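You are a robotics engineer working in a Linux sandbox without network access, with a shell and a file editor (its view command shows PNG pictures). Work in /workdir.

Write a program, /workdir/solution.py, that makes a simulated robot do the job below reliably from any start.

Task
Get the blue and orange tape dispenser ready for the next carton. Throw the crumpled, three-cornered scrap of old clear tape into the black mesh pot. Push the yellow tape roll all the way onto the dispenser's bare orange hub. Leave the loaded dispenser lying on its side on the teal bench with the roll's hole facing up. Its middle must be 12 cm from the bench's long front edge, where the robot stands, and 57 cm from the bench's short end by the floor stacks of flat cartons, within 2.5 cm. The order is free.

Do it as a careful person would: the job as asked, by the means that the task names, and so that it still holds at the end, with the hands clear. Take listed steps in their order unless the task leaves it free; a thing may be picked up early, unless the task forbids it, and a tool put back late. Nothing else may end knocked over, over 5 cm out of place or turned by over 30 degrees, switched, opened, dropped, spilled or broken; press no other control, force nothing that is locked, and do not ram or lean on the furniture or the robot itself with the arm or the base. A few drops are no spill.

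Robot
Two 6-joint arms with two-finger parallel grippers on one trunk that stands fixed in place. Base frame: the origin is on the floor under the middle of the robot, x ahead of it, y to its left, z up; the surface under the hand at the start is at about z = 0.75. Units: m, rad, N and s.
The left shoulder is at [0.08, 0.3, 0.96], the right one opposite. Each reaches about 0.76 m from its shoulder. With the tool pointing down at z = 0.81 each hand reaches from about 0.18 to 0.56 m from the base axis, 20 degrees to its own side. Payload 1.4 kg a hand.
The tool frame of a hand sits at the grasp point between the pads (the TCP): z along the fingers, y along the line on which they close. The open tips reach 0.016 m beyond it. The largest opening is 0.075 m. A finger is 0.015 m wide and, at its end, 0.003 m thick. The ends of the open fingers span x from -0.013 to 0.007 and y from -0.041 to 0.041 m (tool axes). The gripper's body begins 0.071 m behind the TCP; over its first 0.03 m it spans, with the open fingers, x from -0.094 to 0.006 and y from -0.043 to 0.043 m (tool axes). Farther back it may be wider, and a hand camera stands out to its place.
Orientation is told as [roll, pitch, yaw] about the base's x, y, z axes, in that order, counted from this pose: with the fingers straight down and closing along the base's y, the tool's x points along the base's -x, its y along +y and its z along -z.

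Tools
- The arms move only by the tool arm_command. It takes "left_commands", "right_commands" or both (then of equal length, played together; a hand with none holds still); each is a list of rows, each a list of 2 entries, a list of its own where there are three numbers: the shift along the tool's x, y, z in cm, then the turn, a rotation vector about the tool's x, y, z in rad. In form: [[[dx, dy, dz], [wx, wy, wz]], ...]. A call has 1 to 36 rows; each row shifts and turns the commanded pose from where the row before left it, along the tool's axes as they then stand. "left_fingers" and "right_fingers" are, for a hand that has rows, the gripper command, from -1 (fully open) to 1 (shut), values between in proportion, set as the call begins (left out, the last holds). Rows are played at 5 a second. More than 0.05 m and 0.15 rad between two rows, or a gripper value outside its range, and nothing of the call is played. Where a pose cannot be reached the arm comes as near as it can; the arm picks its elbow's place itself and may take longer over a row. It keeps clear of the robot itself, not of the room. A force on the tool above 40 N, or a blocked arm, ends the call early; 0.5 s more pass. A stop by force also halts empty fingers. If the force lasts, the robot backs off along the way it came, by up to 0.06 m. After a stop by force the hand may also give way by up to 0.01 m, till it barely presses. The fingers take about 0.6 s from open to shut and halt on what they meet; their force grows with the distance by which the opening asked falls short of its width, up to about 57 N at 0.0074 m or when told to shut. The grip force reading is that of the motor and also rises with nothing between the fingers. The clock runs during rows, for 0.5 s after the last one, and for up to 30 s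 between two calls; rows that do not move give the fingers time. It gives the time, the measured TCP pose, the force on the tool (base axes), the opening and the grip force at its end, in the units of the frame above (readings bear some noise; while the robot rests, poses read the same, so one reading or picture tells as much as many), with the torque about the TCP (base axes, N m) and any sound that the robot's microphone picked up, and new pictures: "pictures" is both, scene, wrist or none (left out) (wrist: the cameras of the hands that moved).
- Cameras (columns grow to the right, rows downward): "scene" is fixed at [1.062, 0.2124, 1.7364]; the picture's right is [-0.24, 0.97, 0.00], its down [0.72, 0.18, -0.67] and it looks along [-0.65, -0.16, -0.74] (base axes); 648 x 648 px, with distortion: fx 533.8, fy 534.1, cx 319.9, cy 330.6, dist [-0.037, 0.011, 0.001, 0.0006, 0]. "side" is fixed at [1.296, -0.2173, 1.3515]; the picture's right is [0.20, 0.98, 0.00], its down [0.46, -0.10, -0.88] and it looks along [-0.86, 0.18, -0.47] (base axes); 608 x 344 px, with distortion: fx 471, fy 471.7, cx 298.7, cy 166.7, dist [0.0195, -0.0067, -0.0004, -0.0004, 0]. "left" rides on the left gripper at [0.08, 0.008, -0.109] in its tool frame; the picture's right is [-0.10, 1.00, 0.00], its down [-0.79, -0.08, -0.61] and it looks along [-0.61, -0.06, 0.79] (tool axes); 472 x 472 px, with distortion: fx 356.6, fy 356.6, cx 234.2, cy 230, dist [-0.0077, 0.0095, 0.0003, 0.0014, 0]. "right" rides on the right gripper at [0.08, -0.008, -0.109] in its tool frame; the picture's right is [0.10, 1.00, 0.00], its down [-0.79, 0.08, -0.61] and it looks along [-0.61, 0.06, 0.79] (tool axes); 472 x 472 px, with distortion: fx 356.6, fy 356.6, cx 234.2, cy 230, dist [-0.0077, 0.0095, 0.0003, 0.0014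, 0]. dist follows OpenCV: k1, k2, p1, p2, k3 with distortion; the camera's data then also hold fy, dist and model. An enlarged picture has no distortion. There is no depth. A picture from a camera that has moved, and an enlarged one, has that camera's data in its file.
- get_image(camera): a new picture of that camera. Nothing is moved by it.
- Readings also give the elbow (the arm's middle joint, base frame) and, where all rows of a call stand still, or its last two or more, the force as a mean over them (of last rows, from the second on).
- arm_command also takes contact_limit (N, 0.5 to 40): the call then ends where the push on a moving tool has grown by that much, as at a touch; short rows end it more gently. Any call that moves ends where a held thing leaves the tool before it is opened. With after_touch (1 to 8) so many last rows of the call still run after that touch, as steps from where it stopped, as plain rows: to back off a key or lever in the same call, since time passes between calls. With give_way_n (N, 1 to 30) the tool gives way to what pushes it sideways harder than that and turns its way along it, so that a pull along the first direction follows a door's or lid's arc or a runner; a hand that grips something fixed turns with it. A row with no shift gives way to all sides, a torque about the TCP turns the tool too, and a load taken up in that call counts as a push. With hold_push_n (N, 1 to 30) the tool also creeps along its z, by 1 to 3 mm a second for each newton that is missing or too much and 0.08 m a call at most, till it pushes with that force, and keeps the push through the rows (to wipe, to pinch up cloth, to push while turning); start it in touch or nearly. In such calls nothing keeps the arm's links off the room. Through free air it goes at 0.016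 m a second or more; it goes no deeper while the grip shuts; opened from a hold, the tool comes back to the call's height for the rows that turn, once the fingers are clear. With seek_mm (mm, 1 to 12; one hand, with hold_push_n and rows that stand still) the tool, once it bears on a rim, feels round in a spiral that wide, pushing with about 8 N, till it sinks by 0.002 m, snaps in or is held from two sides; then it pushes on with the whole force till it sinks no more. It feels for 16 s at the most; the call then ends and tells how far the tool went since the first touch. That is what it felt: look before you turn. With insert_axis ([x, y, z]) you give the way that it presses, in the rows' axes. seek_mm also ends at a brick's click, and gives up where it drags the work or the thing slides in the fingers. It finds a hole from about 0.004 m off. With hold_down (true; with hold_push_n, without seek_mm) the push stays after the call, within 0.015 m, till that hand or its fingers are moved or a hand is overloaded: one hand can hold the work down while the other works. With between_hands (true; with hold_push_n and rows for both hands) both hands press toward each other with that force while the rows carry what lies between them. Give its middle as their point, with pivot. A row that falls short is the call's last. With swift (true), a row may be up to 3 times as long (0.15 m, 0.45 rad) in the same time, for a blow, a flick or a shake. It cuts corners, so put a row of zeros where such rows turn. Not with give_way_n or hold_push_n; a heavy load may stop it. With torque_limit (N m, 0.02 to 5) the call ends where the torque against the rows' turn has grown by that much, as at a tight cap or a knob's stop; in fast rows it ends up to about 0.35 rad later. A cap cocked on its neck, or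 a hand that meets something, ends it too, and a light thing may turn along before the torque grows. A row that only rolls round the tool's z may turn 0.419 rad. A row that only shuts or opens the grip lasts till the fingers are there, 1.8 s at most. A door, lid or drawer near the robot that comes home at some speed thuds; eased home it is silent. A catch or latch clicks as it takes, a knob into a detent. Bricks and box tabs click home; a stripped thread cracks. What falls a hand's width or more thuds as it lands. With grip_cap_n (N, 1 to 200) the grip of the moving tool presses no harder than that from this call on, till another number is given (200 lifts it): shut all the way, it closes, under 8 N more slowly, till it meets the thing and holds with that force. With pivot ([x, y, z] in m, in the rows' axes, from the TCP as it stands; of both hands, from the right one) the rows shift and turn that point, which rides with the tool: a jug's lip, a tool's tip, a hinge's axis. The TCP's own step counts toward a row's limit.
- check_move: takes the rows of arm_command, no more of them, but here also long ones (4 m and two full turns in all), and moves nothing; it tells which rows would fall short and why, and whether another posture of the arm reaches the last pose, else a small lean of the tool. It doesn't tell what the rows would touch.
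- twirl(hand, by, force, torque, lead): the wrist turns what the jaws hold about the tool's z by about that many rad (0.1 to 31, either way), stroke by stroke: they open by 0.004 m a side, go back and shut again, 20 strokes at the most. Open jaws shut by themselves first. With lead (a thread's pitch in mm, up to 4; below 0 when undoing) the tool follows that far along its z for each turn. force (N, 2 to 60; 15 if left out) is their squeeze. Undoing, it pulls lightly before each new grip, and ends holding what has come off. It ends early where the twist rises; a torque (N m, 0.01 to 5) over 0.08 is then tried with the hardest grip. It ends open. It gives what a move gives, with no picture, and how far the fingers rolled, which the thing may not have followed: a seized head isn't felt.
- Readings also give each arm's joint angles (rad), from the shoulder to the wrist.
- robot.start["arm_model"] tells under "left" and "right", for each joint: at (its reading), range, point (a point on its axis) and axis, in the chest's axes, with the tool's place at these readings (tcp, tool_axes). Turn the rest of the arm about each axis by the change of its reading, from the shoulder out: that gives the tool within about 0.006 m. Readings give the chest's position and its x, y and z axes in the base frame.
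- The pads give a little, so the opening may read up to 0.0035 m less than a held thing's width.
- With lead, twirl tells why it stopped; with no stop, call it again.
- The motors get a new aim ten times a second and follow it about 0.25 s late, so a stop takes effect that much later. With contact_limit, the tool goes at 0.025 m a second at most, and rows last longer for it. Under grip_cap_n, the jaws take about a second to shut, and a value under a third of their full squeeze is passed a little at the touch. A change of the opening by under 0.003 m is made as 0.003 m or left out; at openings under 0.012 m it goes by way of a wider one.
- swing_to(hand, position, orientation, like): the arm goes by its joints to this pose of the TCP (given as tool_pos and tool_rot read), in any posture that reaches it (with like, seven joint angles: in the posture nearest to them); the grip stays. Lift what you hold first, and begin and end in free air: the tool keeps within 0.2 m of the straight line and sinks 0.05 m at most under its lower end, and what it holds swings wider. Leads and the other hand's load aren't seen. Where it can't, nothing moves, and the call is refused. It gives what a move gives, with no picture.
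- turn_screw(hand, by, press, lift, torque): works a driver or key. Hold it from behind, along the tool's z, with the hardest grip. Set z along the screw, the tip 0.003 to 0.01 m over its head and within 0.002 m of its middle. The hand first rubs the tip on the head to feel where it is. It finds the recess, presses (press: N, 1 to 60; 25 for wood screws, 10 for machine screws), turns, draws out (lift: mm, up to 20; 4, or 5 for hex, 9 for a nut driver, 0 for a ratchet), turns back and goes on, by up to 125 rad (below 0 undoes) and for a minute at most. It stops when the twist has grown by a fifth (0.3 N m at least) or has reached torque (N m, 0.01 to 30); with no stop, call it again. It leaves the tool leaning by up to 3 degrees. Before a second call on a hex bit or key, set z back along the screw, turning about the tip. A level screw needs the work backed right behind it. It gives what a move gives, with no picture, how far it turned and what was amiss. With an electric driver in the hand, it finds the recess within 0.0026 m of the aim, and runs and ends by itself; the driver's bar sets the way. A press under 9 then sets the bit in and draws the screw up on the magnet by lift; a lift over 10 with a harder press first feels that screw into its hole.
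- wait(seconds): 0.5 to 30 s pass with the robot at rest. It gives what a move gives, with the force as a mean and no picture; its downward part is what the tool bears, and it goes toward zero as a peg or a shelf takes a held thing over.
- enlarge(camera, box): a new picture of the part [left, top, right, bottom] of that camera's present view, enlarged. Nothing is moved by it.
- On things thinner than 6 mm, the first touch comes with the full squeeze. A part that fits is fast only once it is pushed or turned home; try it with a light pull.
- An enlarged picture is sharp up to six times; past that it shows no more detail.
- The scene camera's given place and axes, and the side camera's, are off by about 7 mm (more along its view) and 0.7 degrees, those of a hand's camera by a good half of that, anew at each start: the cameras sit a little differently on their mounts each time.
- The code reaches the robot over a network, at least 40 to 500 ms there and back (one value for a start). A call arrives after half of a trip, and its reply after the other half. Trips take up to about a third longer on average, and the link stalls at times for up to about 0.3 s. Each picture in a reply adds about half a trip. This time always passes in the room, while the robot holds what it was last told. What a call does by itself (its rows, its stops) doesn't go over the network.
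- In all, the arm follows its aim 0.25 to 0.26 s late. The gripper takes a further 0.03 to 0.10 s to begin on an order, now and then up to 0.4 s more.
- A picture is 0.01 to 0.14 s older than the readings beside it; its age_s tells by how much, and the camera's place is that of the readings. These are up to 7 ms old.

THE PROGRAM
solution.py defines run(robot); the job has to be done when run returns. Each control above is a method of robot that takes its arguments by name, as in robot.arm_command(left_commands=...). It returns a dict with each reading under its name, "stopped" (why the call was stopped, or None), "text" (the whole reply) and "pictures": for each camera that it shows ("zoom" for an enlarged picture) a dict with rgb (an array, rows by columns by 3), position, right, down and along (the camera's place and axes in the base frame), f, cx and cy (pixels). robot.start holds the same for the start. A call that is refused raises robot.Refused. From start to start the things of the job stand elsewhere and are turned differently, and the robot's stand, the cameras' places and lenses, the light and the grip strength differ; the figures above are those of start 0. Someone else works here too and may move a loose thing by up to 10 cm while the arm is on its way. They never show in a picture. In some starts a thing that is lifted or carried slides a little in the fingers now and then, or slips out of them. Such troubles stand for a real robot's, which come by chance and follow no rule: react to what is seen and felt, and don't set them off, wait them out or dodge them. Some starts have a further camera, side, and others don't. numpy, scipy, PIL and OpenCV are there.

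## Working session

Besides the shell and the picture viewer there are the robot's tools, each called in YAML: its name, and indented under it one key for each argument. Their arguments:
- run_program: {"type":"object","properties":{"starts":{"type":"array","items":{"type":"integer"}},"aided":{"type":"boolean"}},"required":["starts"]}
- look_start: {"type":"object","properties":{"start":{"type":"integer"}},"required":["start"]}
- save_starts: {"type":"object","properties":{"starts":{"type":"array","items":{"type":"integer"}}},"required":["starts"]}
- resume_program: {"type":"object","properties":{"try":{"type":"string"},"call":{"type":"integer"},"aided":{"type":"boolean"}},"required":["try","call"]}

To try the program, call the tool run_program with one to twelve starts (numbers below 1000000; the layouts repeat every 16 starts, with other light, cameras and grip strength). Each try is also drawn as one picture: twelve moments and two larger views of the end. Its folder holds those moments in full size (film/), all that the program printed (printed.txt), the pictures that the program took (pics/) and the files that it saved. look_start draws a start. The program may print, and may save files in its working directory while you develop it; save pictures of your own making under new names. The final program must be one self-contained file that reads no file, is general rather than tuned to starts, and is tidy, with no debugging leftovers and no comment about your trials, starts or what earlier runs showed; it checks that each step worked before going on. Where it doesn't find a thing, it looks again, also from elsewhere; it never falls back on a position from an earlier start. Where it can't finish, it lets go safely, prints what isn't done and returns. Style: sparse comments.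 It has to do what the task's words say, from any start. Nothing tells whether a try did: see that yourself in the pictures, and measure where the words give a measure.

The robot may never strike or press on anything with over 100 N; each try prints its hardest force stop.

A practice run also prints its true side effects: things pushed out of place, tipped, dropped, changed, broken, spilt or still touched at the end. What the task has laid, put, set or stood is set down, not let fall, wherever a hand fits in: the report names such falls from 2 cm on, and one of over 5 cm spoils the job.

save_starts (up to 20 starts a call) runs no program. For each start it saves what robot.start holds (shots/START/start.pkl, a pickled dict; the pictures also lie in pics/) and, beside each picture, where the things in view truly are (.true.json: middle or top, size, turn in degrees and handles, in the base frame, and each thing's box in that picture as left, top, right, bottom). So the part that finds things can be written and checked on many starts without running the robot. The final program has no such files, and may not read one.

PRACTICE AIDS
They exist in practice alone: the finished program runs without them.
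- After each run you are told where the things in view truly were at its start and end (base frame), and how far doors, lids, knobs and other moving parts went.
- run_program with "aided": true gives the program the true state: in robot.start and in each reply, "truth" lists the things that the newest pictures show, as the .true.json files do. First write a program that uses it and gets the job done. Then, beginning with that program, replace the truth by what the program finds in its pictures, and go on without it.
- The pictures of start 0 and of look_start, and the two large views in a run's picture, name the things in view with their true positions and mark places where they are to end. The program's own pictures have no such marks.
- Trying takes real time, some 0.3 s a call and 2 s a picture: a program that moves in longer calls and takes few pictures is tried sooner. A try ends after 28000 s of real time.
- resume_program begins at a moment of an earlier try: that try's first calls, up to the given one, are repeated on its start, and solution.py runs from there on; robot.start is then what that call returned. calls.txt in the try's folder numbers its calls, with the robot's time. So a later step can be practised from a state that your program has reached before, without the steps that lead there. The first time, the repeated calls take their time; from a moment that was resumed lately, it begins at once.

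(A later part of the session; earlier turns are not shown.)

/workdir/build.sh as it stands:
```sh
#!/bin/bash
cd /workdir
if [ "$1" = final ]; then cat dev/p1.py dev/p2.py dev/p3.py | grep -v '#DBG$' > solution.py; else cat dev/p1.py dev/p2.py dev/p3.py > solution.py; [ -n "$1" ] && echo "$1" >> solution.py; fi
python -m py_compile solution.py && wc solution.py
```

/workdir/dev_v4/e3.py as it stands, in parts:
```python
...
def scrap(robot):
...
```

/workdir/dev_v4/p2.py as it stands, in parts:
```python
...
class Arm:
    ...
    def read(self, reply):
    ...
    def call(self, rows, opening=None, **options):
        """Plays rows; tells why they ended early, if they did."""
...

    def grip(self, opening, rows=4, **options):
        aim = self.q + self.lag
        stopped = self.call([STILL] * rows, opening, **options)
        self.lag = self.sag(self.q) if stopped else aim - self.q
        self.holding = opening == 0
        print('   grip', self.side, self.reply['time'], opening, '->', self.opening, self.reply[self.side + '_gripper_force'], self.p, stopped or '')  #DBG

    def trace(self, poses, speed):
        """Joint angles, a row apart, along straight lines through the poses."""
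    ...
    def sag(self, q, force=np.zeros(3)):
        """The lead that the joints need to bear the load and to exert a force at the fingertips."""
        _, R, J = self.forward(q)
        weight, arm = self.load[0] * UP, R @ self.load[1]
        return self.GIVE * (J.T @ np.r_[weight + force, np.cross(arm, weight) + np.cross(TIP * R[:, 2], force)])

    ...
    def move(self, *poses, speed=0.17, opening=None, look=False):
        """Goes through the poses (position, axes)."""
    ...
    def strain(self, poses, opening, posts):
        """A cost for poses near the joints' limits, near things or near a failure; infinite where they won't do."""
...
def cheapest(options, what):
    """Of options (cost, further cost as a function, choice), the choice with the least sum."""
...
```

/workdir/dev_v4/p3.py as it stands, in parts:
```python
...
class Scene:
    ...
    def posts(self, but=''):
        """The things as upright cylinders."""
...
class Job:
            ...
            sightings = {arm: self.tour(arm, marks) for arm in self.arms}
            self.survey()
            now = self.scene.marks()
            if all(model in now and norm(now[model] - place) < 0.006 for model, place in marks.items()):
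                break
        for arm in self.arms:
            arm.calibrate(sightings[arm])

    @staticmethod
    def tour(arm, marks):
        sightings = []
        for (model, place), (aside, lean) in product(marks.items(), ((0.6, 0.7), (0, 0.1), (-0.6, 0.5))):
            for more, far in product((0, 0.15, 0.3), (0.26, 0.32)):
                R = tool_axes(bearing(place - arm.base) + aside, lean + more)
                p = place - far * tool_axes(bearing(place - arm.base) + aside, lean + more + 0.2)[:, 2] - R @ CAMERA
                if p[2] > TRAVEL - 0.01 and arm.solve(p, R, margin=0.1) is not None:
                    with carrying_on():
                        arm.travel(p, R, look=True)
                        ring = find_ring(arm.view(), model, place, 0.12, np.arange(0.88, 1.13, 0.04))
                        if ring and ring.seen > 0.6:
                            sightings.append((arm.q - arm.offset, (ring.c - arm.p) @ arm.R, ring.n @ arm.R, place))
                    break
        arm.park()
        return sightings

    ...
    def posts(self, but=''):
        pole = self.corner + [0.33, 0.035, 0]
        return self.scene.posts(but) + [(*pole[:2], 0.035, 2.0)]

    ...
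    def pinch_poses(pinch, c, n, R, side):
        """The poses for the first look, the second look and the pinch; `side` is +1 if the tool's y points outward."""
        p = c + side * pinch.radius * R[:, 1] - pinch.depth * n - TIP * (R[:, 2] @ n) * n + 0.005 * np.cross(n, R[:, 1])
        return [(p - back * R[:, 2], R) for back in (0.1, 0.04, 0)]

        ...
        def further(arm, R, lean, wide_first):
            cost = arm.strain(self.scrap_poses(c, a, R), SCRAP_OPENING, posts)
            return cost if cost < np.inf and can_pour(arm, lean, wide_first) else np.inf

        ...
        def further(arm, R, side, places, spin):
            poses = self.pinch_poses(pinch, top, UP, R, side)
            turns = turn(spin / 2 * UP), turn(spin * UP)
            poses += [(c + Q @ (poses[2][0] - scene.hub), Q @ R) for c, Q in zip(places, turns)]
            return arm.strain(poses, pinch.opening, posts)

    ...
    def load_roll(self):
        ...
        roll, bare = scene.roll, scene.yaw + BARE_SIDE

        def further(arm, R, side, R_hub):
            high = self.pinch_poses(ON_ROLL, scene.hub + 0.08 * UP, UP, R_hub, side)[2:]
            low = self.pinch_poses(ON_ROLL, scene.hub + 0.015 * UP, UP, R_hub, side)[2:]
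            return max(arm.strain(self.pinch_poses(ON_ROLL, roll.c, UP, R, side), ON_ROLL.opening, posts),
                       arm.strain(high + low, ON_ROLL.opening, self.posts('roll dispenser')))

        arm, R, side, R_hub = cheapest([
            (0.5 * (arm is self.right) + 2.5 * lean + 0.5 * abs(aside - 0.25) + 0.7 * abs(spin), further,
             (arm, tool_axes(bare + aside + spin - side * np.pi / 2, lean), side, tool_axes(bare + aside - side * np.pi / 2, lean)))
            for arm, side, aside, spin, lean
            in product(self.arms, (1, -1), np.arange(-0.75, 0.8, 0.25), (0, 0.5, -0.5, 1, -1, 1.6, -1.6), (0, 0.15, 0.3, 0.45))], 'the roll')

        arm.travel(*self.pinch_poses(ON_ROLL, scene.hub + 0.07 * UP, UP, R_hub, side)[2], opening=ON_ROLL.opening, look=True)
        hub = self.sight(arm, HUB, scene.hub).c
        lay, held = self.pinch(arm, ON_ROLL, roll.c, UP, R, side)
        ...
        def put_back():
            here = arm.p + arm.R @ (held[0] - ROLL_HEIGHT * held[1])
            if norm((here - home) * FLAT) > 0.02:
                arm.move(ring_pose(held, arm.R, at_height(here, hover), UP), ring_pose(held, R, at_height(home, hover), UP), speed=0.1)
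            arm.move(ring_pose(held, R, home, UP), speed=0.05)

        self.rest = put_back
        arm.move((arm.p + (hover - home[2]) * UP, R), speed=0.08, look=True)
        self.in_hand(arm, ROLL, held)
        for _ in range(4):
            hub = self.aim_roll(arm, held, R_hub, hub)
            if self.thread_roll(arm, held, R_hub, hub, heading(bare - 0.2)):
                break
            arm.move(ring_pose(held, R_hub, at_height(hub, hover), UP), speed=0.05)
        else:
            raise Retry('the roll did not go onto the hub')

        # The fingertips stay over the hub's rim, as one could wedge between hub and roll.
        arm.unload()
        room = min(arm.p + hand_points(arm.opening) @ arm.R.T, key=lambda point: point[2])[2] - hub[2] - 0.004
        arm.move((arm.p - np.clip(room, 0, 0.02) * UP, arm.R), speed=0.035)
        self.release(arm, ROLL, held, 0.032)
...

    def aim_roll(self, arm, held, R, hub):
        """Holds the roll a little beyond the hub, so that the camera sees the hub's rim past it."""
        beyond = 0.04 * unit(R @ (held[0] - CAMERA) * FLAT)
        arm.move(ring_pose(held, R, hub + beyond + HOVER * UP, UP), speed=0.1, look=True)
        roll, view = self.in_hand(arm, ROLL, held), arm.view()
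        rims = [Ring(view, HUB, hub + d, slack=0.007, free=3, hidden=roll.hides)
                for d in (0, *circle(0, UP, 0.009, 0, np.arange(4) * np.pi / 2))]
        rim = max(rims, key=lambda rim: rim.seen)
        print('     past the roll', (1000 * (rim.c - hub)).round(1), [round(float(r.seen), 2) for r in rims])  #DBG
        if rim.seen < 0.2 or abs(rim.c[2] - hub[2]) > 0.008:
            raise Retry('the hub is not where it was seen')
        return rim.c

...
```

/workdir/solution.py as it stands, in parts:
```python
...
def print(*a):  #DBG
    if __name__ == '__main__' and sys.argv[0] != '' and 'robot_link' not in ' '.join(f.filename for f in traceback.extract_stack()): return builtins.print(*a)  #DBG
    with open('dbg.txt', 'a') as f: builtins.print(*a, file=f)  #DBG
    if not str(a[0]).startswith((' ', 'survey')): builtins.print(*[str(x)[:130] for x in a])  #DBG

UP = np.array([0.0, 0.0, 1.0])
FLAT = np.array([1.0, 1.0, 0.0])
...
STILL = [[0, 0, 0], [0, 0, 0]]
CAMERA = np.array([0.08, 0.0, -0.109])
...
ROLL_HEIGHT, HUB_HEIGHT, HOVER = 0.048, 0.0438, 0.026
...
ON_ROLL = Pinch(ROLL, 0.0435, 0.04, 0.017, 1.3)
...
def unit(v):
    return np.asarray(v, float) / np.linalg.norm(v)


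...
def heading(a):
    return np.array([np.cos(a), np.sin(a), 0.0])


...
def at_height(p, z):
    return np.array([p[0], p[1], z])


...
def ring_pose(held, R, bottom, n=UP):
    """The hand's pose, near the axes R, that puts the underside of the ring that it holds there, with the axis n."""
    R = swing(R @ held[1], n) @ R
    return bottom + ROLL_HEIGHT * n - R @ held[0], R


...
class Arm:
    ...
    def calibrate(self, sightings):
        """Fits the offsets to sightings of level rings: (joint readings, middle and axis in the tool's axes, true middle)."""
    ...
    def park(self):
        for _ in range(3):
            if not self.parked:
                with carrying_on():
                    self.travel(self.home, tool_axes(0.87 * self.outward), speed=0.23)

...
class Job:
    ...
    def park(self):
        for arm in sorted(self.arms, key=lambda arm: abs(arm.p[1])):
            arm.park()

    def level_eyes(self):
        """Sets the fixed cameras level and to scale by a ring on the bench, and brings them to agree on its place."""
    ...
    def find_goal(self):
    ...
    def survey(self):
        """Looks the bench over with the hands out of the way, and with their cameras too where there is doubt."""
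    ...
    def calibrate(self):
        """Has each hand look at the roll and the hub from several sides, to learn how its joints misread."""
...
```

```bash
cd /workdir; python - <<'E'
import re
p=open('dev/p3.py').read()
old=p[p.index("        def further(arm, R, side, R_hub):"):p.index("        arm, R, side, R_hub = cheapest([")]
new='''        def further(arm, R, side, R_hub):
            aim = self.beyond(R_hub, [0, -side * ON_ROLL.radius, 0]) + (HOVER + ROLL_HEIGHT) * UP
            at_hub = [self.pinch_poses(ON_ROLL, scene.hub + d, UP, R_hub, side)[2] for d in (aim, 0.08 * UP, 0.015 * UP)]
            return max(arm.strain(self.pinch_poses(ON_ROLL, roll.c, UP, R, side), ON_ROLL.opening, posts),
                       arm.strain(at_hub, ON_ROLL.opening, self.posts('roll dispenser')))

'''
p=p.replace(old,new)
p=p.replace('''    def aim_roll(self, arm, held, R, hub):
        """Holds the roll a little beyond the hub, so that the camera sees the hub's rim past it."""
        beyond = 0.04 * unit(R @ (held[0] - CAMERA) * FLAT)
        arm.move(ring_pose(held, R, hub + beyond + HOVER * UP, UP), speed=0.1, look=True)
''','''    @staticmethod
    def beyond(R, middle):
        """The shift from the hub at which the camera sees the hub's rim past the roll."""
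        return 0.04 * unit(R @ (middle - CAMERA) * FLAT)

    def aim_roll(self, arm, held, R, hub):
        """Finds the hub and the roll in one picture."""
        arm.move(ring_pose(held, R, hub + self.beyond(R, held[0]) + HOVER * UP), speed=0.1, look=True)
''')
p=p.replace("ring_pose(held, arm.R, at_height(here, hover), UP), ring_pose(held, R, at_height(home, hover), UP)","ring_pose(held, arm.R, at_height(here, hover)), ring_pose(held, R, at_height(home, hover))")
p=p.replace("ring_pose(held, R, home, UP)","ring_pose(held, R, home)").replace("ring_pose(held, R_hub, at_height(hub, hover), UP)","ring_pose(held, R_hub, at_height(hub, hover))")
open('dev/p3.py','w').write(p)
p=open('dev/p2.py').read()
old=p[p.index("    def grip(self"):p.index("        self.holding = opening == 0")]
new='''    def grip(self, opening, rows=4, **options):
        for _ in range(2):
            aim = self.q + self.lag
            stopped = self.call([STILL] * rows, opening, **options)
            self.lag = self.sag(self.q) if stopped else aim - self.q
            if not stopped:
                break
'''
p=p.replace(old,new)
open('dev/p2.py','w').write(p)
E
cat > dev/e11.py <<'E'


class Exp(Job):
    seen = Counter()
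    def off(self, what):
        self.rng = getattr(self, 'rng', None) or np.random.default_rng(int(1e6 * self.goal[0]) % 1000)
        d = self.rng.uniform(0.025, 0.1) * heading(self.rng.uniform(0, 7))
        print('OFFSET', what, (1000 * d[:2]).round())
        return d
    def bin_scrap(self):
        self.seen['s'] += 1; s = self.scene
        if self.seen['s'] == 1: s.scrap = (s.scrap[0] + self.off('scrap'), s.scrap[1])
        if self.seen['s'] == 2: s.pot = s.pot + self.off('pot')
        super().bin_scrap()
    def place_dispenser(self):
        self.seen['d'] += 1; s = self.scene
        if self.seen['d'] == 1: s.hub = s.hub + self.off('dispenser')
        super().place_dispenser()
    def load_roll(self):
        self.seen['r'] += 1; s = self.scene
        if self.seen['r'] == 1: s.roll.c = s.roll.c + self.off('roll')
        super().load_roll()
    def aim_roll(self, arm, held, R, hub):
        self.seen['a'] += 1
        if self.seen['a'] == 1: hub = hub + self.off('hub')
        return super().aim_roll(arm, held, R, hub)
Job = Exp
E
./build.sh "ONLY=['scene']"; cat dev/e11.py >> solution.py
```

```text
 1431  9367 71539 solution.py
```

run_program:
  starts: [228,230,231,233,235,218]

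```text
start 228: the program ran to its end; ended at 250 s after 95 calls; force stops 0; side effects: none; picture: runs/025_start228/film.png
truly, at the start (base frame, m): crumpled tape scrap middle [0.306, 0.021, 0.755], turned 15.0 degrees; pen pot top [0.485, -0.169, 0.754], turned -56.0 degrees; tape hub middle [0.443, 0.049, 0.773], turned to -0.1 degrees (shut 0.0, open 360.0); tape dispenser middle [0.454, 0.024, 0.78], turned 118.0 degrees; teal bench mat top [0.43, 0.12, 0.75], turned -90.0 degrees; new tape roll middle [0.45, 0.2, 0.774], turned -90.0 degrees; pen pot middle [0.485, -0.169, 0.799], turned -56.0 degrees; marker pen middle [0.5, 0.45, 0.759], turned -90.0 degrees; sleeve offcut middle [0.605, -0.36, 0.751], turned -90.0 degrees; sleeve offcut middle [0.632, -0.298, 0.75], turned -89.0 degrees; sleeve offcut middle [0.63, -0.289, 0.747], turned -90.0 degrees; sleeve offcut middle [0.635, -0.246, 0.747], turned -90.0 degrees; sleeve offcut middle [0.649, -0.345, 0.747], turned -90.0 degrees; tape brake middle [0.402, 0.027, 0.78], turned to -0.0 degrees (shut 0.0, open 7.0); sleeve offcut middle [0.671, -0.244, 0.747], turned -90.0 degrees; pressure roller middle [0.509, -0.004, 0.78], turned to 0.0 degrees (shut 0.0, open 360.0)
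truly, at the end (base frame, m): crumpled tape scrap middle [0.484, -0.161, 0.774], turned 123.0 degrees; pen pot top [0.485, -0.169, 0.754], turned -56.0 degrees; tape hub middle [0.354, 0.061, 0.773], turned to -1.8 degrees (shut 0.0, open 360.0); tape dispenser middle [0.366, 0.037, 0.78], turned 120.0 degrees; teal bench mat top [0.43, 0.12, 0.75], turned -90.0 degrees; marker pen middle [0.5, 0.45, 0.759], turned -90.0 degrees; pen pot middle [0.485, -0.169, 0.799], turned -56.0 degrees; sleeve offcut middle [0.605, -0.36, 0.751], turned -90.0 degrees; sleeve snippet middle [0.608, 0.536, 0.751], turned -90.0 degrees
truly, parts that move: tape hub turns from 0 (shut) to 360 (open) degrees: -0.1 at the start, -2.3 to -0.1 on the way, -1.8 at the end; tape brake turns from 0 (shut) to 7 (open) degrees: -0 at the start, -0 to -0 on the way, -0 at the end; pressure roller turns from 0 (shut) to 360 (open) degrees: 0 at the start, 0 to 0 on the way, -0 at the end
STEP bin_scrap
OFFSET scrap [-12.  24.]
STEP place_dispenser
OFFSET dispenser [82. 11.]
a thing is no longer where it was seen
STEP place_dispenser
STEP load_roll
OFFSET roll [-15. -70.]
a thing is no longer where it was seen
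STEP load_roll
the left hand was stopped: stopped in row 6 (left hand): the held thing left the tool; the commanded pose is now the measured one
STEP load_roll
OFFSET hub [91. -9.]
the hub is not where it was seen
STEP load_roll
Done.

start 230: the program ran to its end; ended at 213 s after 87 calls; force stops 0; side effects: none; picture: runs/025_start230/film.png
truly, at the start (base frame, m): crumpled tape scrap middle [0.368, -0.251, 0.755], turned -49.0 degrees; pen pot top [0.522, -0.236, 0.754], turned -142.0 degrees; tape hub middle [0.437, -0.03, 0.773], turned to -0.1 degrees (shut 0.0, open 360.0); tape dispenser middle [0.448, -0.055, 0.78], turned 118.0 degrees; teal bench mat top [0.43, 0.02, 0.75], turned -90.0 degrees; pen pot middle [0.522, -0.236, 0.799], turned -142.0 degrees; marker pen middle [0.5, 0.35, 0.759], turned -90.0 degrees; new tape roll middle [0.45, 0.1, 0.774], turned -90.0 degrees; pressure roller middle [0.503, -0.083, 0.78], turned to 0.0 degrees (shut 0.0, open 360.0); tape brake middle [0.396, -0.052, 0.78], turned to -0.0 degrees (shut 0.0, open 7.0); sleeve offcut middle [0.635, -0.346, 0.747], turned -90.0 degrees; sleeve offcut middle [0.63, -0.389, 0.747], turned -90.0 degrees; sleeve snippet middle [0.608, 0.436, 0.751], turned -90.0 degrees; sleeve offcut middle [0.632, -0.398, 0.75], turned -89.0 degrees; sleeve offcut middle [0.605, -0.46, 0.751], turned -90.0 degrees; sleeve offcut middle [0.671, -0.344, 0.747], turned -90.0 degrees
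truly, at the end (base frame, m): crumpled tape scrap middle [0.514, -0.234, 0.774], turned -168.0 degrees; pen pot top [0.522, -0.236, 0.754], turned -142.0 degrees; tape hub middle [0.355, -0.019, 0.773], turned to 7.4 degrees (shut 0.0, open 360.0); tape dispenser middle [0.367, -0.043, 0.78], turned 120.0 degrees; teal bench mat top [0.43, 0.02, 0.75], turned -90.0 degrees; marker pen middle [0.5, 0.35, 0.759], turned -90.0 degrees; pen pot middle [0.522, -0.236, 0.799], turned -142.0 degrees; sleeve snippet middle [0.608, 0.436, 0.751], turned -90.0 degrees; sleeve offcut middle [0.605, -0.46, 0.751], turned -90.0 degrees
truly, parts that move: tape hub turns from 0 (shut) to 360 (open) degrees: -0.1 at the start, -0.1 to 8.5 on the way, 7.4 at the end; pressure roller turns from 0 (shut) to 360 (open) degrees: 0 at the start, -0.4 to 0 on the way, -0.4 at the end; tape brake turns from 0 (shut) to 7 (open) degrees: -0 at the start, -0 to -0 on the way, -0 at the end
STEP bin_scrap
OFFSET scrap [ -4. -50.]
the scrap does not lie as it was seen
STEP bin_scrap
OFFSET pot [-37. -11.]
STEP place_dispenser
OFFSET dispenser [-60. -29.]
a thing is no longer where it was seen
STEP place_dispenser
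STEP load_roll
OFFSET roll [61. 58.]
a thing is no longer where it was seen
STEP load_roll
OFFSET hub [-21.  69.]
the hub is not where it was seen
STEP load_roll
Done.

start 231: the program ran to its end; ended at 203 s after 85 calls; force stops 0; side effects: none; picture: runs/025_start231/film.png
truly, at the start (base frame, m): crumpled tape scrap middle [0.368, -0.253, 0.755], turned 127.0 degrees; pen pot top [0.51, -0.286, 0.754], turned -6.0 degrees; tape hub middle [0.46, -0.029, 0.773], turned to -0.1 degrees (shut 0.0, open 360.0); tape dispenser middle [0.471, -0.054, 0.78], turned 118.0 degrees; teal bench mat top [0.43, 0.02, 0.75], turned -90.0 degrees; pen pot middle [0.51, -0.286, 0.799], turned -6.0 degrees; marker pen middle [0.5, 0.35, 0.759], turned -90.0 degrees; new tape roll middle [0.45, 0.1, 0.774], turned -90.0 degrees; tape brake middle [0.419, -0.051, 0.78], turned to -0.0 degrees (shut 0.0, open 7.0); pressure roller middle [0.526, -0.082, 0.78], turned to 0.0 degrees (shut 0.0, open 360.0); sleeve offcut middle [0.635, -0.346, 0.747], turned -90.0 degrees; sleeve offcut middle [0.63, -0.389, 0.747], turned -90.0 degrees; sleeve offcut middle [0.632, -0.398, 0.75], turned -89.0 degrees; sleeve offcut middle [0.605, -0.46, 0.751], turned -90.0 degrees; sleeve offcut middle [0.671, -0.344, 0.747], turned -90.0 degrees; sleeve offcut middle [0.663, -0.206, 0.745], turned -90.0 degrees
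truly, at the end (base frame, m): crumpled tape scrap middle [0.508, -0.285, 0.781], turned 17.0 degrees; pen pot top [0.51, -0.286, 0.754], turned -6.0 degrees; tape hub middle [0.355, -0.016, 0.773], turned to 8.5 degrees (shut 0.0, open 360.0); tape dispenser middle [0.367, -0.041, 0.78], turned 120.0 degrees; teal bench mat top [0.43, 0.02, 0.75], turned -90.0 degrees; marker pen middle [0.5, 0.35, 0.759], turned -90.0 degrees; pen pot middle [0.51, -0.286, 0.799], turned -6.0 degrees; sleeve offcut middle [0.605, -0.46, 0.751], turned -90.0 degrees
truly, parts that move: tape hub turns from 0 (shut) to 360 (open) degrees: -0.1 at the start, -0.1 to 8.5 on the way, 8.5 at the end; tape brake turns from 0 (shut) to 7 (open) degrees: -0 at the start, -0 to -0 on the way, -0 at the end; pressure roller turns from 0 (shut) to 360 (open) degrees: 0 at the start, -0.4 to 0 on the way, -0.1 at the end
STEP bin_scrap
OFFSET scrap [-21. -80.]
the scrap does not lie as it was seen
STEP bin_scrap
OFFSET pot [-38.  58.]
STEP place_dispenser
OFFSET dispenser [33. 12.]
a thing is no longer where it was seen
STEP place_dispenser
STEP load_roll
OFFSET roll [ 27. -22.]
a thing is no longer where it was seen
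STEP load_roll
OFFSET hub [ -6. -88.]
the left hand cannot reach [ 0.387 -0.094  0.861]
STEP load_roll
Done.

start 233: the program ran to its end; ended at 212 s after 86 calls; force stops 0; side effects: none; picture: runs/025_start233/film.png
truly, at the start (base frame, m): crumpled tape scrap middle [0.38, -0.093, 0.755], turned 14.0 degrees; pen pot top [0.476, -0.134, 0.754], turned 7.0 degrees; tape hub middle [0.531, 0.045, 0.773], turned to -0.1 degrees (shut 0.0, open 360.0); tape dispenser middle [0.542, 0.02, 0.78], turned 118.0 degrees; teal bench mat top [0.43, 0.12, 0.75], turned -90.0 degrees; new tape roll middle [0.45, 0.2, 0.774], turned -90.0 degrees; pen pot middle [0.476, -0.134, 0.799], turned 7.0 degrees; marker pen middle [0.5, 0.45, 0.759], turned -90.0 degrees; sleeve offcut middle [0.605, -0.36, 0.751], turned -90.0 degrees; sleeve offcut middle [0.632, -0.298, 0.75], turned -89.0 degrees; sleeve offcut middle [0.63, -0.289, 0.747], turned -90.0 degrees; sleeve offcut middle [0.635, -0.246, 0.747], turned -90.0 degrees; sleeve offcut middle [0.649, -0.345, 0.747], turned -90.0 degrees; tape brake middle [0.49, 0.023, 0.78], turned to -0.0 degrees (shut 0.0, open 7.0); sleeve offcut middle [0.671, -0.244, 0.747], turned -90.0 degrees; sleeve snippet middle [0.608, 0.536, 0.751], turned -90.0 degrees
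truly, at the end (base frame, m): crumpled tape scrap middle [0.48, -0.132, 0.78], turned 121.0 degrees; pen pot top [0.476, -0.134, 0.754], turned 7.0 degrees; tape hub middle [0.358, 0.082, 0.773], turned to 3.4 degrees (shut 0.0, open 360.0); tape dispenser middle [0.369, 0.057, 0.78], turned 119.0 degrees; teal bench mat top [0.43, 0.12, 0.75], turned -90.0 degrees; marker pen middle [0.5, 0.45, 0.759], turned -90.0 degrees; sleeve snippet middle [0.608, 0.536, 0.751], turned -90.0 degrees
truly, parts that move: tape hub turns from 0 (shut) to 360 (open) degrees: -0.1 at the start, -0.1 to 3.5 on the way, 3.4 at the end; tape brake turns from 0 (shut) to 7 (open) degrees: -0 at the start, -0 to -0 on the way, -0 at the end; pressure roller turns from 0 (shut) to 360 (open) degrees: 0 at the start, 0 to 0.1 on the way, 0 at the end
STEP bin_scrap
OFFSET scrap [61. 67.]
the scrap does not lie as it was seen
STEP bin_scrap
OFFSET pot [ 41. -29.]
STEP place_dispenser
OFFSET dispenser [ 50. -27.]
a thing is no longer where it was seen
STEP place_dispenser
STEP load_roll
OFFSET roll [-24. -36.]
a thing is no longer where it was seen
STEP load_roll
OFFSET hub [-13. -46.]
the hub is not where it was seen
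STEP load_roll
Done.

start 235: the program ran to its end; ended at 205 s after 82 calls; force stops 0; side effects: none; picture: runs/025_start235/film.png
truly, at the start (base frame, m): crumpled tape scrap middle [0.439, -0.148, 0.755], turned 91.0 degrees; pen pot top [0.461, -0.241, 0.754], turned 83.0 degrees; tape hub middle [0.488, 0.002, 0.773], turned to -0.1 degrees (shut 0.0, open 360.0); tape dispenser middle [0.499, -0.023, 0.78], turned 118.0 degrees; teal bench mat top [0.48, 0.07, 0.75], turned -90.0 degrees; pen pot middle [0.461, -0.241, 0.799], turned 83.0 degrees; new tape roll middle [0.5, 0.15, 0.774], turned -90.0 degrees; marker pen middle [0.55, 0.4, 0.759], turned -90.0 degrees; tape brake middle [0.447, -0.02, 0.78], turned to -0.0 degrees (shut 0.0, open 7.0); sleeve offcut middle [0.655, -0.41, 0.751], turned -90.0 degrees; pressure roller middle [0.554, -0.051, 0.78], turned to 0.0 degrees (shut 0.0, open 360.0); sleeve offcut middle [0.68, -0.339, 0.747], turned -90.0 degrees; sleeve offcut middle [0.682, -0.348, 0.75], turned -89.0 degrees; sleeve offcut middle [0.685, -0.296, 0.747], turned -90.0 degrees; sleeve offcut middle [0.699, -0.395, 0.747], turned -90.0 degrees; sleeve snippet middle [0.658, 0.486, 0.751], turned -90.0 degrees
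truly, at the end (base frame, m): crumpled tape scrap middle [0.462, -0.242, 0.78], turned -160.0 degrees; pen pot top [0.461, -0.241, 0.754], turned 83.0 degrees; tape hub middle [0.407, 0.031, 0.773], turned to 3.9 degrees (shut 0.0, open 360.0); tape dispenser middle [0.418, 0.006, 0.78], turned 118.0 degrees; teal bench mat top [0.48, 0.07, 0.75], turned -90.0 degrees; pen pot middle [0.461, -0.241, 0.799], turned 83.0 degrees; marker pen middle [0.55, 0.4, 0.759], turned -90.0 degrees
truly, parts that move: tape hub turns from 0 (shut) to 360 (open) degrees: -0.1 at the start, -0.1 to 9.2 on the way, 3.9 at the end; tape brake turns from 0 (shut) to 7 (open) degrees: -0 at the start, -0 to -0 on the way, -0 at the end; pressure roller turns from 0 (shut) to 360 (open) degrees: 0 at the start, -0.1 to 0 on the way, -0 at the end
STEP bin_scrap
OFFSET scrap [ 61. -25.]
the scrap does not lie as it was seen
STEP bin_scrap
OFFSET pot [-55.  59.]
there is no clear way to the scrap
STEP place_dispenser
OFFSET dispenser [15. 68.]
there is no clear way to the dispenser's place
STEP load_roll
OFFSET roll [-34. -14.]
a thing is no longer where it was seen
STEP bin_scrap
STEP place_dispenser
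STEP load_roll
OFFSET hub [50. 43.]
the hub is not where it was seen
STEP load_roll
Done.

start 218: the program ran to its end; ended at 210 s after 86 calls; force stops 0; side effects: none; picture: runs/025_start218/film.png
truly, at the start (base frame, m): crumpled tape scrap middle [0.359, -0.073, 0.755], turned 77.0 degrees; pen pot top [0.48, -0.238, 0.754], turned -96.0 degrees; tape hub middle [0.54, -0.009, 0.773], turned to 0.0 degrees (shut 0.0, open 360.0); tape dispenser middle [0.552, -0.034, 0.78], turned 120.0 degrees; teal bench mat top [0.43, 0.07, 0.75], turned -90.0 degrees; pen pot middle [0.48, -0.238, 0.799], turned -96.0 degrees; marker pen middle [0.5, 0.4, 0.759], turned -90.0 degrees; new tape roll middle [0.45, 0.15, 0.774], turned -90.0 degrees; sleeve offcut middle [0.605, -0.41, 0.751], turned -90.0 degrees; sleeve offcut middle [0.63, -0.339, 0.747], turned -90.0 degrees; sleeve offcut middle [0.632, -0.348, 0.75], turned -89.0 degrees; sleeve offcut middle [0.635, -0.296, 0.747], turned -90.0 degrees; sleeve offcut middle [0.649, -0.395, 0.747], turned -90.0 degrees; tape brake middle [0.5, -0.032, 0.78], turned to -0.0 degrees (shut 0.0, open 7.0); sleeve offcut middle [0.671, -0.294, 0.747], turned -90.0 degrees; sleeve offcut middle [0.663, -0.156, 0.745], turned -90.0 degrees
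truly, at the end (base frame, m): crumpled tape scrap middle [0.479, -0.238, 0.78], turned 52.0 degrees; pen pot top [0.48, -0.238, 0.754], turned -96.0 degrees; tape hub middle [0.359, 0.041, 0.773], turned to -9.0 degrees (shut 0.0, open 360.0); tape dispenser middle [0.373, 0.019, 0.78], turned 127.0 degrees; teal bench mat top [0.43, 0.07, 0.75], turned -90.0 degrees; marker pen middle [0.5, 0.4, 0.759], turned -90.0 degrees; pen pot middle [0.48, -0.238, 0.799], turned -96.0 degrees
truly, parts that move: tape hub turns from 0 (shut) to 360 (open) degrees: 0 at the start, -9.2 to 0 on the way, -9 at the end; tape brake turns from 0 (shut) to 7 (open) degrees: -0 at the start, -0 to -0 on the way, -0 at the end; pressure roller turns from 0 (shut) to 360 (open) degrees: 0 at the start, -0.1 to 0.2 on the way, 0.2 at the end
STEP bin_scrap
OFFSET scrap [-23.  30.]
the scrap does not lie as it was seen
STEP bin_scrap
OFFSET pot [-30.  53.]
STEP place_dispenser
OFFSET dispenser [-38.  75.]
a thing is no longer where it was seen
STEP place_dispenser
STEP load_roll
OFFSET roll [-13.  67.]
a thing is no longer where it was seen
STEP load_roll
OFFSET hub [64. 39.]
the hub is not where it was seen
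STEP load_roll
Done.
```

```bash
cd /workdir; for s in 228 218 230 231 233 235; do echo == $s; grep "level\|edges\|goal\|wrist edge" runs/025_start$s/dbg.txt | cut -c1-200; grep "scene:" runs/025_start$s/dbg.txt | sed -n '1p;$p' | cut -c1-250; done; echo; grep "level\|edges\|goal\|wrist edge" runs/023_start228/dbg.txt runs/021_start218/dbg.txt| cut -c1-260
```

```text
== 228
  level scene [0.4443 0.2045 0.8056] [ 0.3368 -0.3512] 0.83
  edges [[(460, array([ 0.2495, -0.011 ,  0.75  ])), None]]
  wrist edge [ 0.4444 -0.5252  0.75  ] [ 0.4691 -0.5202  0.75  ]
  goal [0.3693 0.0416 0.75  ] corner [ 0.2507 -0.5207  0.75  ] slope -0.13428099564171447
  scene: roll (array([0.4498, 0.198 , 0.7992]), array([-0.001,  0.002,  1.   ])) hub [0.4428 0.0468 0.7938] 120 loaded False pot [ 0.4862 -0.1707  0.848 ] scrap (array([0.3082, 0.0173, 0.755 ]), np.float64(4.9218284906240095)) binned False off [ 85.2
  scene: roll (array([0.3555, 0.058 , 0.8074]), array([-0.002,  0.006,  1.   ])) hub [0.3555 0.058  0.7938] 120 loaded True pot [ 0.4862 -0.1707  0.848 ] scrap None binned True off [-2.1 -8. ]
== 218
  level scene [0.4519 0.1471 0.7769] [-0.5341  0.8789] 0.91
  edges [[(467, array([ 0.2433, -0.0196,  0.75  ])), (132, array([ 0.395 , -0.5405,  0.75  ]))]]
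  goal [0.3632 0.0214 0.75  ] corner [ 0.2446 -0.5409  0.75  ] slope -0.14047798926689234
  scene: roll (array([0.443 , 0.1606, 0.7982]), array([-0.   ,  0.001,  1.   ])) hub [0.5343 0.0005 0.7938] 120 loaded False pot [ 0.4761 -0.2289  0.848 ] scrap (array([ 0.3561, -0.0649,  0.755 ]), np.float64(6.073745796940266)) binned False off [182
  scene: roll (array([0.3544, 0.0487, 0.8083]), array([-0.   ,  0.003,  1.   ])) hub [0.3544 0.0487 0.7938] 128 loaded True pot [ 0.4761 -0.2289  0.848 ] scrap None binned True off [6.3 4.8]
== 230
  level scene [0.4432 0.1012 0.8045] [0.718  0.2082] 0.98
  edges [[(524, array([ 0.2539, -0.075 ,  0.75  ])), (131, array([ 0.386 , -0.5975,  0.75  ]))]]
  goal [ 0.374  -0.0355  0.75  ] corner [ 0.253  -0.5972  0.75  ] slope 0.10120134620026727
  scene: roll (array([0.4537, 0.1038, 0.7957]), array([ 0.001, -0.   ,  1.   ])) hub [ 0.4421 -0.0262  0.7938] 118 loaded False pot [ 0.5285 -0.2312  0.848 ] scrap (array([ 0.3765, -0.2472,  0.755 ]), np.float64(3.8746309394274117)) binned False off 
  scene: roll (array([ 0.361 , -0.0149,  0.8055]), array([-0.002,  0.002,  1.   ])) hub [ 0.361  -0.0149  0.7938] 120 loaded True pot [ 0.5285 -0.2312  0.848 ] scrap None binned True off [-1.2 -3.9]
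== 231
  level scene [0.4583 0.0938 0.7811] [-0.547  0.504] 0.82
  edges [[(491, array([ 0.2479, -0.042 ,  0.75  ])), (109, array([ 0.36  , -0.5988,  0.75  ]))]]
  goal [ 0.3679 -0.0368  0.75  ] corner [ 0.2492 -0.5991  0.75  ] slope -0.13369338557474697
  scene: roll (array([0.4511, 0.1011, 0.8022]), array([-0.002,  0.001,  1.   ])) hub [ 0.4593 -0.0276  0.7938] 120 loaded False pot [ 0.5127 -0.2851  0.848 ] scrap (array([ 0.3707, -0.2511,  0.755 ]), np.float64(0.6283185307179586)) binned False off 
  scene: roll (array([ 0.3584, -0.0156,  0.8099]), array([-0.002,  0.005,  1.   ])) hub [ 0.3584 -0.0156  0.7938] 120 loaded True pot [ 0.5107 -0.2851  0.848 ] scrap None binned True off [ 2.3 -3.2]
== 233
  level scene [0.4419 0.2006 0.8028] [0.185  0.1715] 0.98
  edges [[(474, array([ 0.2433, -0.025 ,  0.75  ])), (133, array([ 0.3902, -0.4998,  0.75  ]))]]
  goal [0.3636 0.0623 0.75  ] corner [ 0.2415 -0.4993  0.75  ] slope 0.21453646865103296
  scene: roll (array([0.4441, 0.2017, 0.7965]), array([-0.001,  0.   ,  1.   ])) hub [0.5254 0.0473 0.7938] 122 loaded False pot [ 0.471  -0.1313  0.848 ] scrap (array([ 0.377 , -0.0893,  0.755 ]), np.float64(4.9218284906240095)) binned False off [17
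  scene: roll (array([0.3527, 0.0853, 0.8057]), array([-0.   ,  0.004,  1.   ])) hub [0.3527 0.0853 0.7938] 120 loaded True pot [ 0.471  -0.1313  0.848 ] scrap None binned True off [ 0.9 -1.3]
== 235
  level scene [0.493  0.144  0.7825] [-0.5966 -0.2038] 0.87
  edges [[(497, array([ 0.2834, -0.0483,  0.75  ])), (121, array([ 0.408 , -0.5606,  0.75  ]))]]
  goal [0.4031 0.0014 0.75  ] corner [ 0.2858 -0.5612  0.75  ] slope -0.2786633682220786
  scene: roll (array([0.4851, 0.1404, 0.8004]), array([-0.003,  0.   ,  1.   ])) hub [ 0.4724 -0.0081  0.7938] 118 loaded False pot [ 0.4473 -0.2512  0.848 ] scrap (array([ 0.4273, -0.1572,  0.755 ]), np.float64(0.0)) binned False off [ 80.2 -34.3]
  scene: roll (array([0.3937, 0.0208, 0.8079]), array([0.003, 0.005, 1.   ])) hub [0.3937 0.0208 0.7938] 116 loaded True pot [ 0.4473 -0.2512  0.848 ] scrap None binned True off [ 0.6 -5.7]

runs/023_start228/dbg.txt:  level scene [0.4443 0.2045 0.8056] [ 0.3367 -0.3512] 0.83
runs/023_start228/dbg.txt:  level side [0.4384 0.197  0.7928] [ 0.1497 -0.1159] 0.82
runs/023_start228/dbg.txt:  edges [[(461, array([ 0.2445, -0.012 ,  0.75  ])), None], [(420, array([ 0.2439, -0.0411,  0.75  ])), (69, array([ 0.3944, -0.5056,  0.75  ]))]]
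runs/023_start228/dbg.txt:  goal [0.3644 0.0563 0.75  ] corner [ 0.2456 -0.5059  0.75  ] slope -0.12107168740037447
runs/021_start218/dbg.txt:  level scene [0.4519 0.1471 0.7769] [-0.5339  0.879 ] 0.91
runs/021_start218/dbg.txt:  level side [0.4557 0.1523 0.7938] [-0.1621 -0.3791] 0.84
runs/021_start218/dbg.txt:  edges [[(471, array([ 0.2484, -0.0236,  0.75  ])), (131, array([ 0.3979, -0.5465,  0.75  ]))], [(469, array([ 0.2491, -0.0328,  0.75  ])), (103, array([ 0.3772, -0.5454,  0.75  ]))]]
runs/021_start218/dbg.txt:  goal [0.3683 0.0154 0.75  ] corner [ 0.2495 -0.5468  0.75  ] slope -0.12005214010390479
```

```bash
cd /workdir; ls runs/025_start228 runs/025_start228/film | head -40; cat > dev/e12.py <<'E'


class Exp(Job):
    def work(self):
        self.park(); self.level_eyes()
        global NO_END
        NO_END = False
        try: self.find_goal(); a = self.corner
        except Retry: a = np.zeros(3)
        NO_END = True
        self.find_goal(); b = self.corner
        self.survey(); self.calibrate()
        self.find_goal(); c = self.corner
        r = self.scene.roll.c
        print('ENDS', [round(1000 * (x[1] - r[1] + 0.704), 1) for x in (a, b, c)])
Job = Exp
E
./build.sh "ONLY=['scene']"; cat dev/e12.py >> solution.py
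```

```text
runs/025_start228:
calls.txt
dbg.txt
film
film.png
log.pkl
pics
printed.txt
solution.py

runs/025_start228/film:
00_0s.png
01_11s.png
02_36s.png
03_47s.png
04_69s.png
05_89s.png
06_113s.png
07_136s.png
08_161s.png
09_182s.png
10_218s.png
11_250s.png
 1431  9367 71539 solution.py
```

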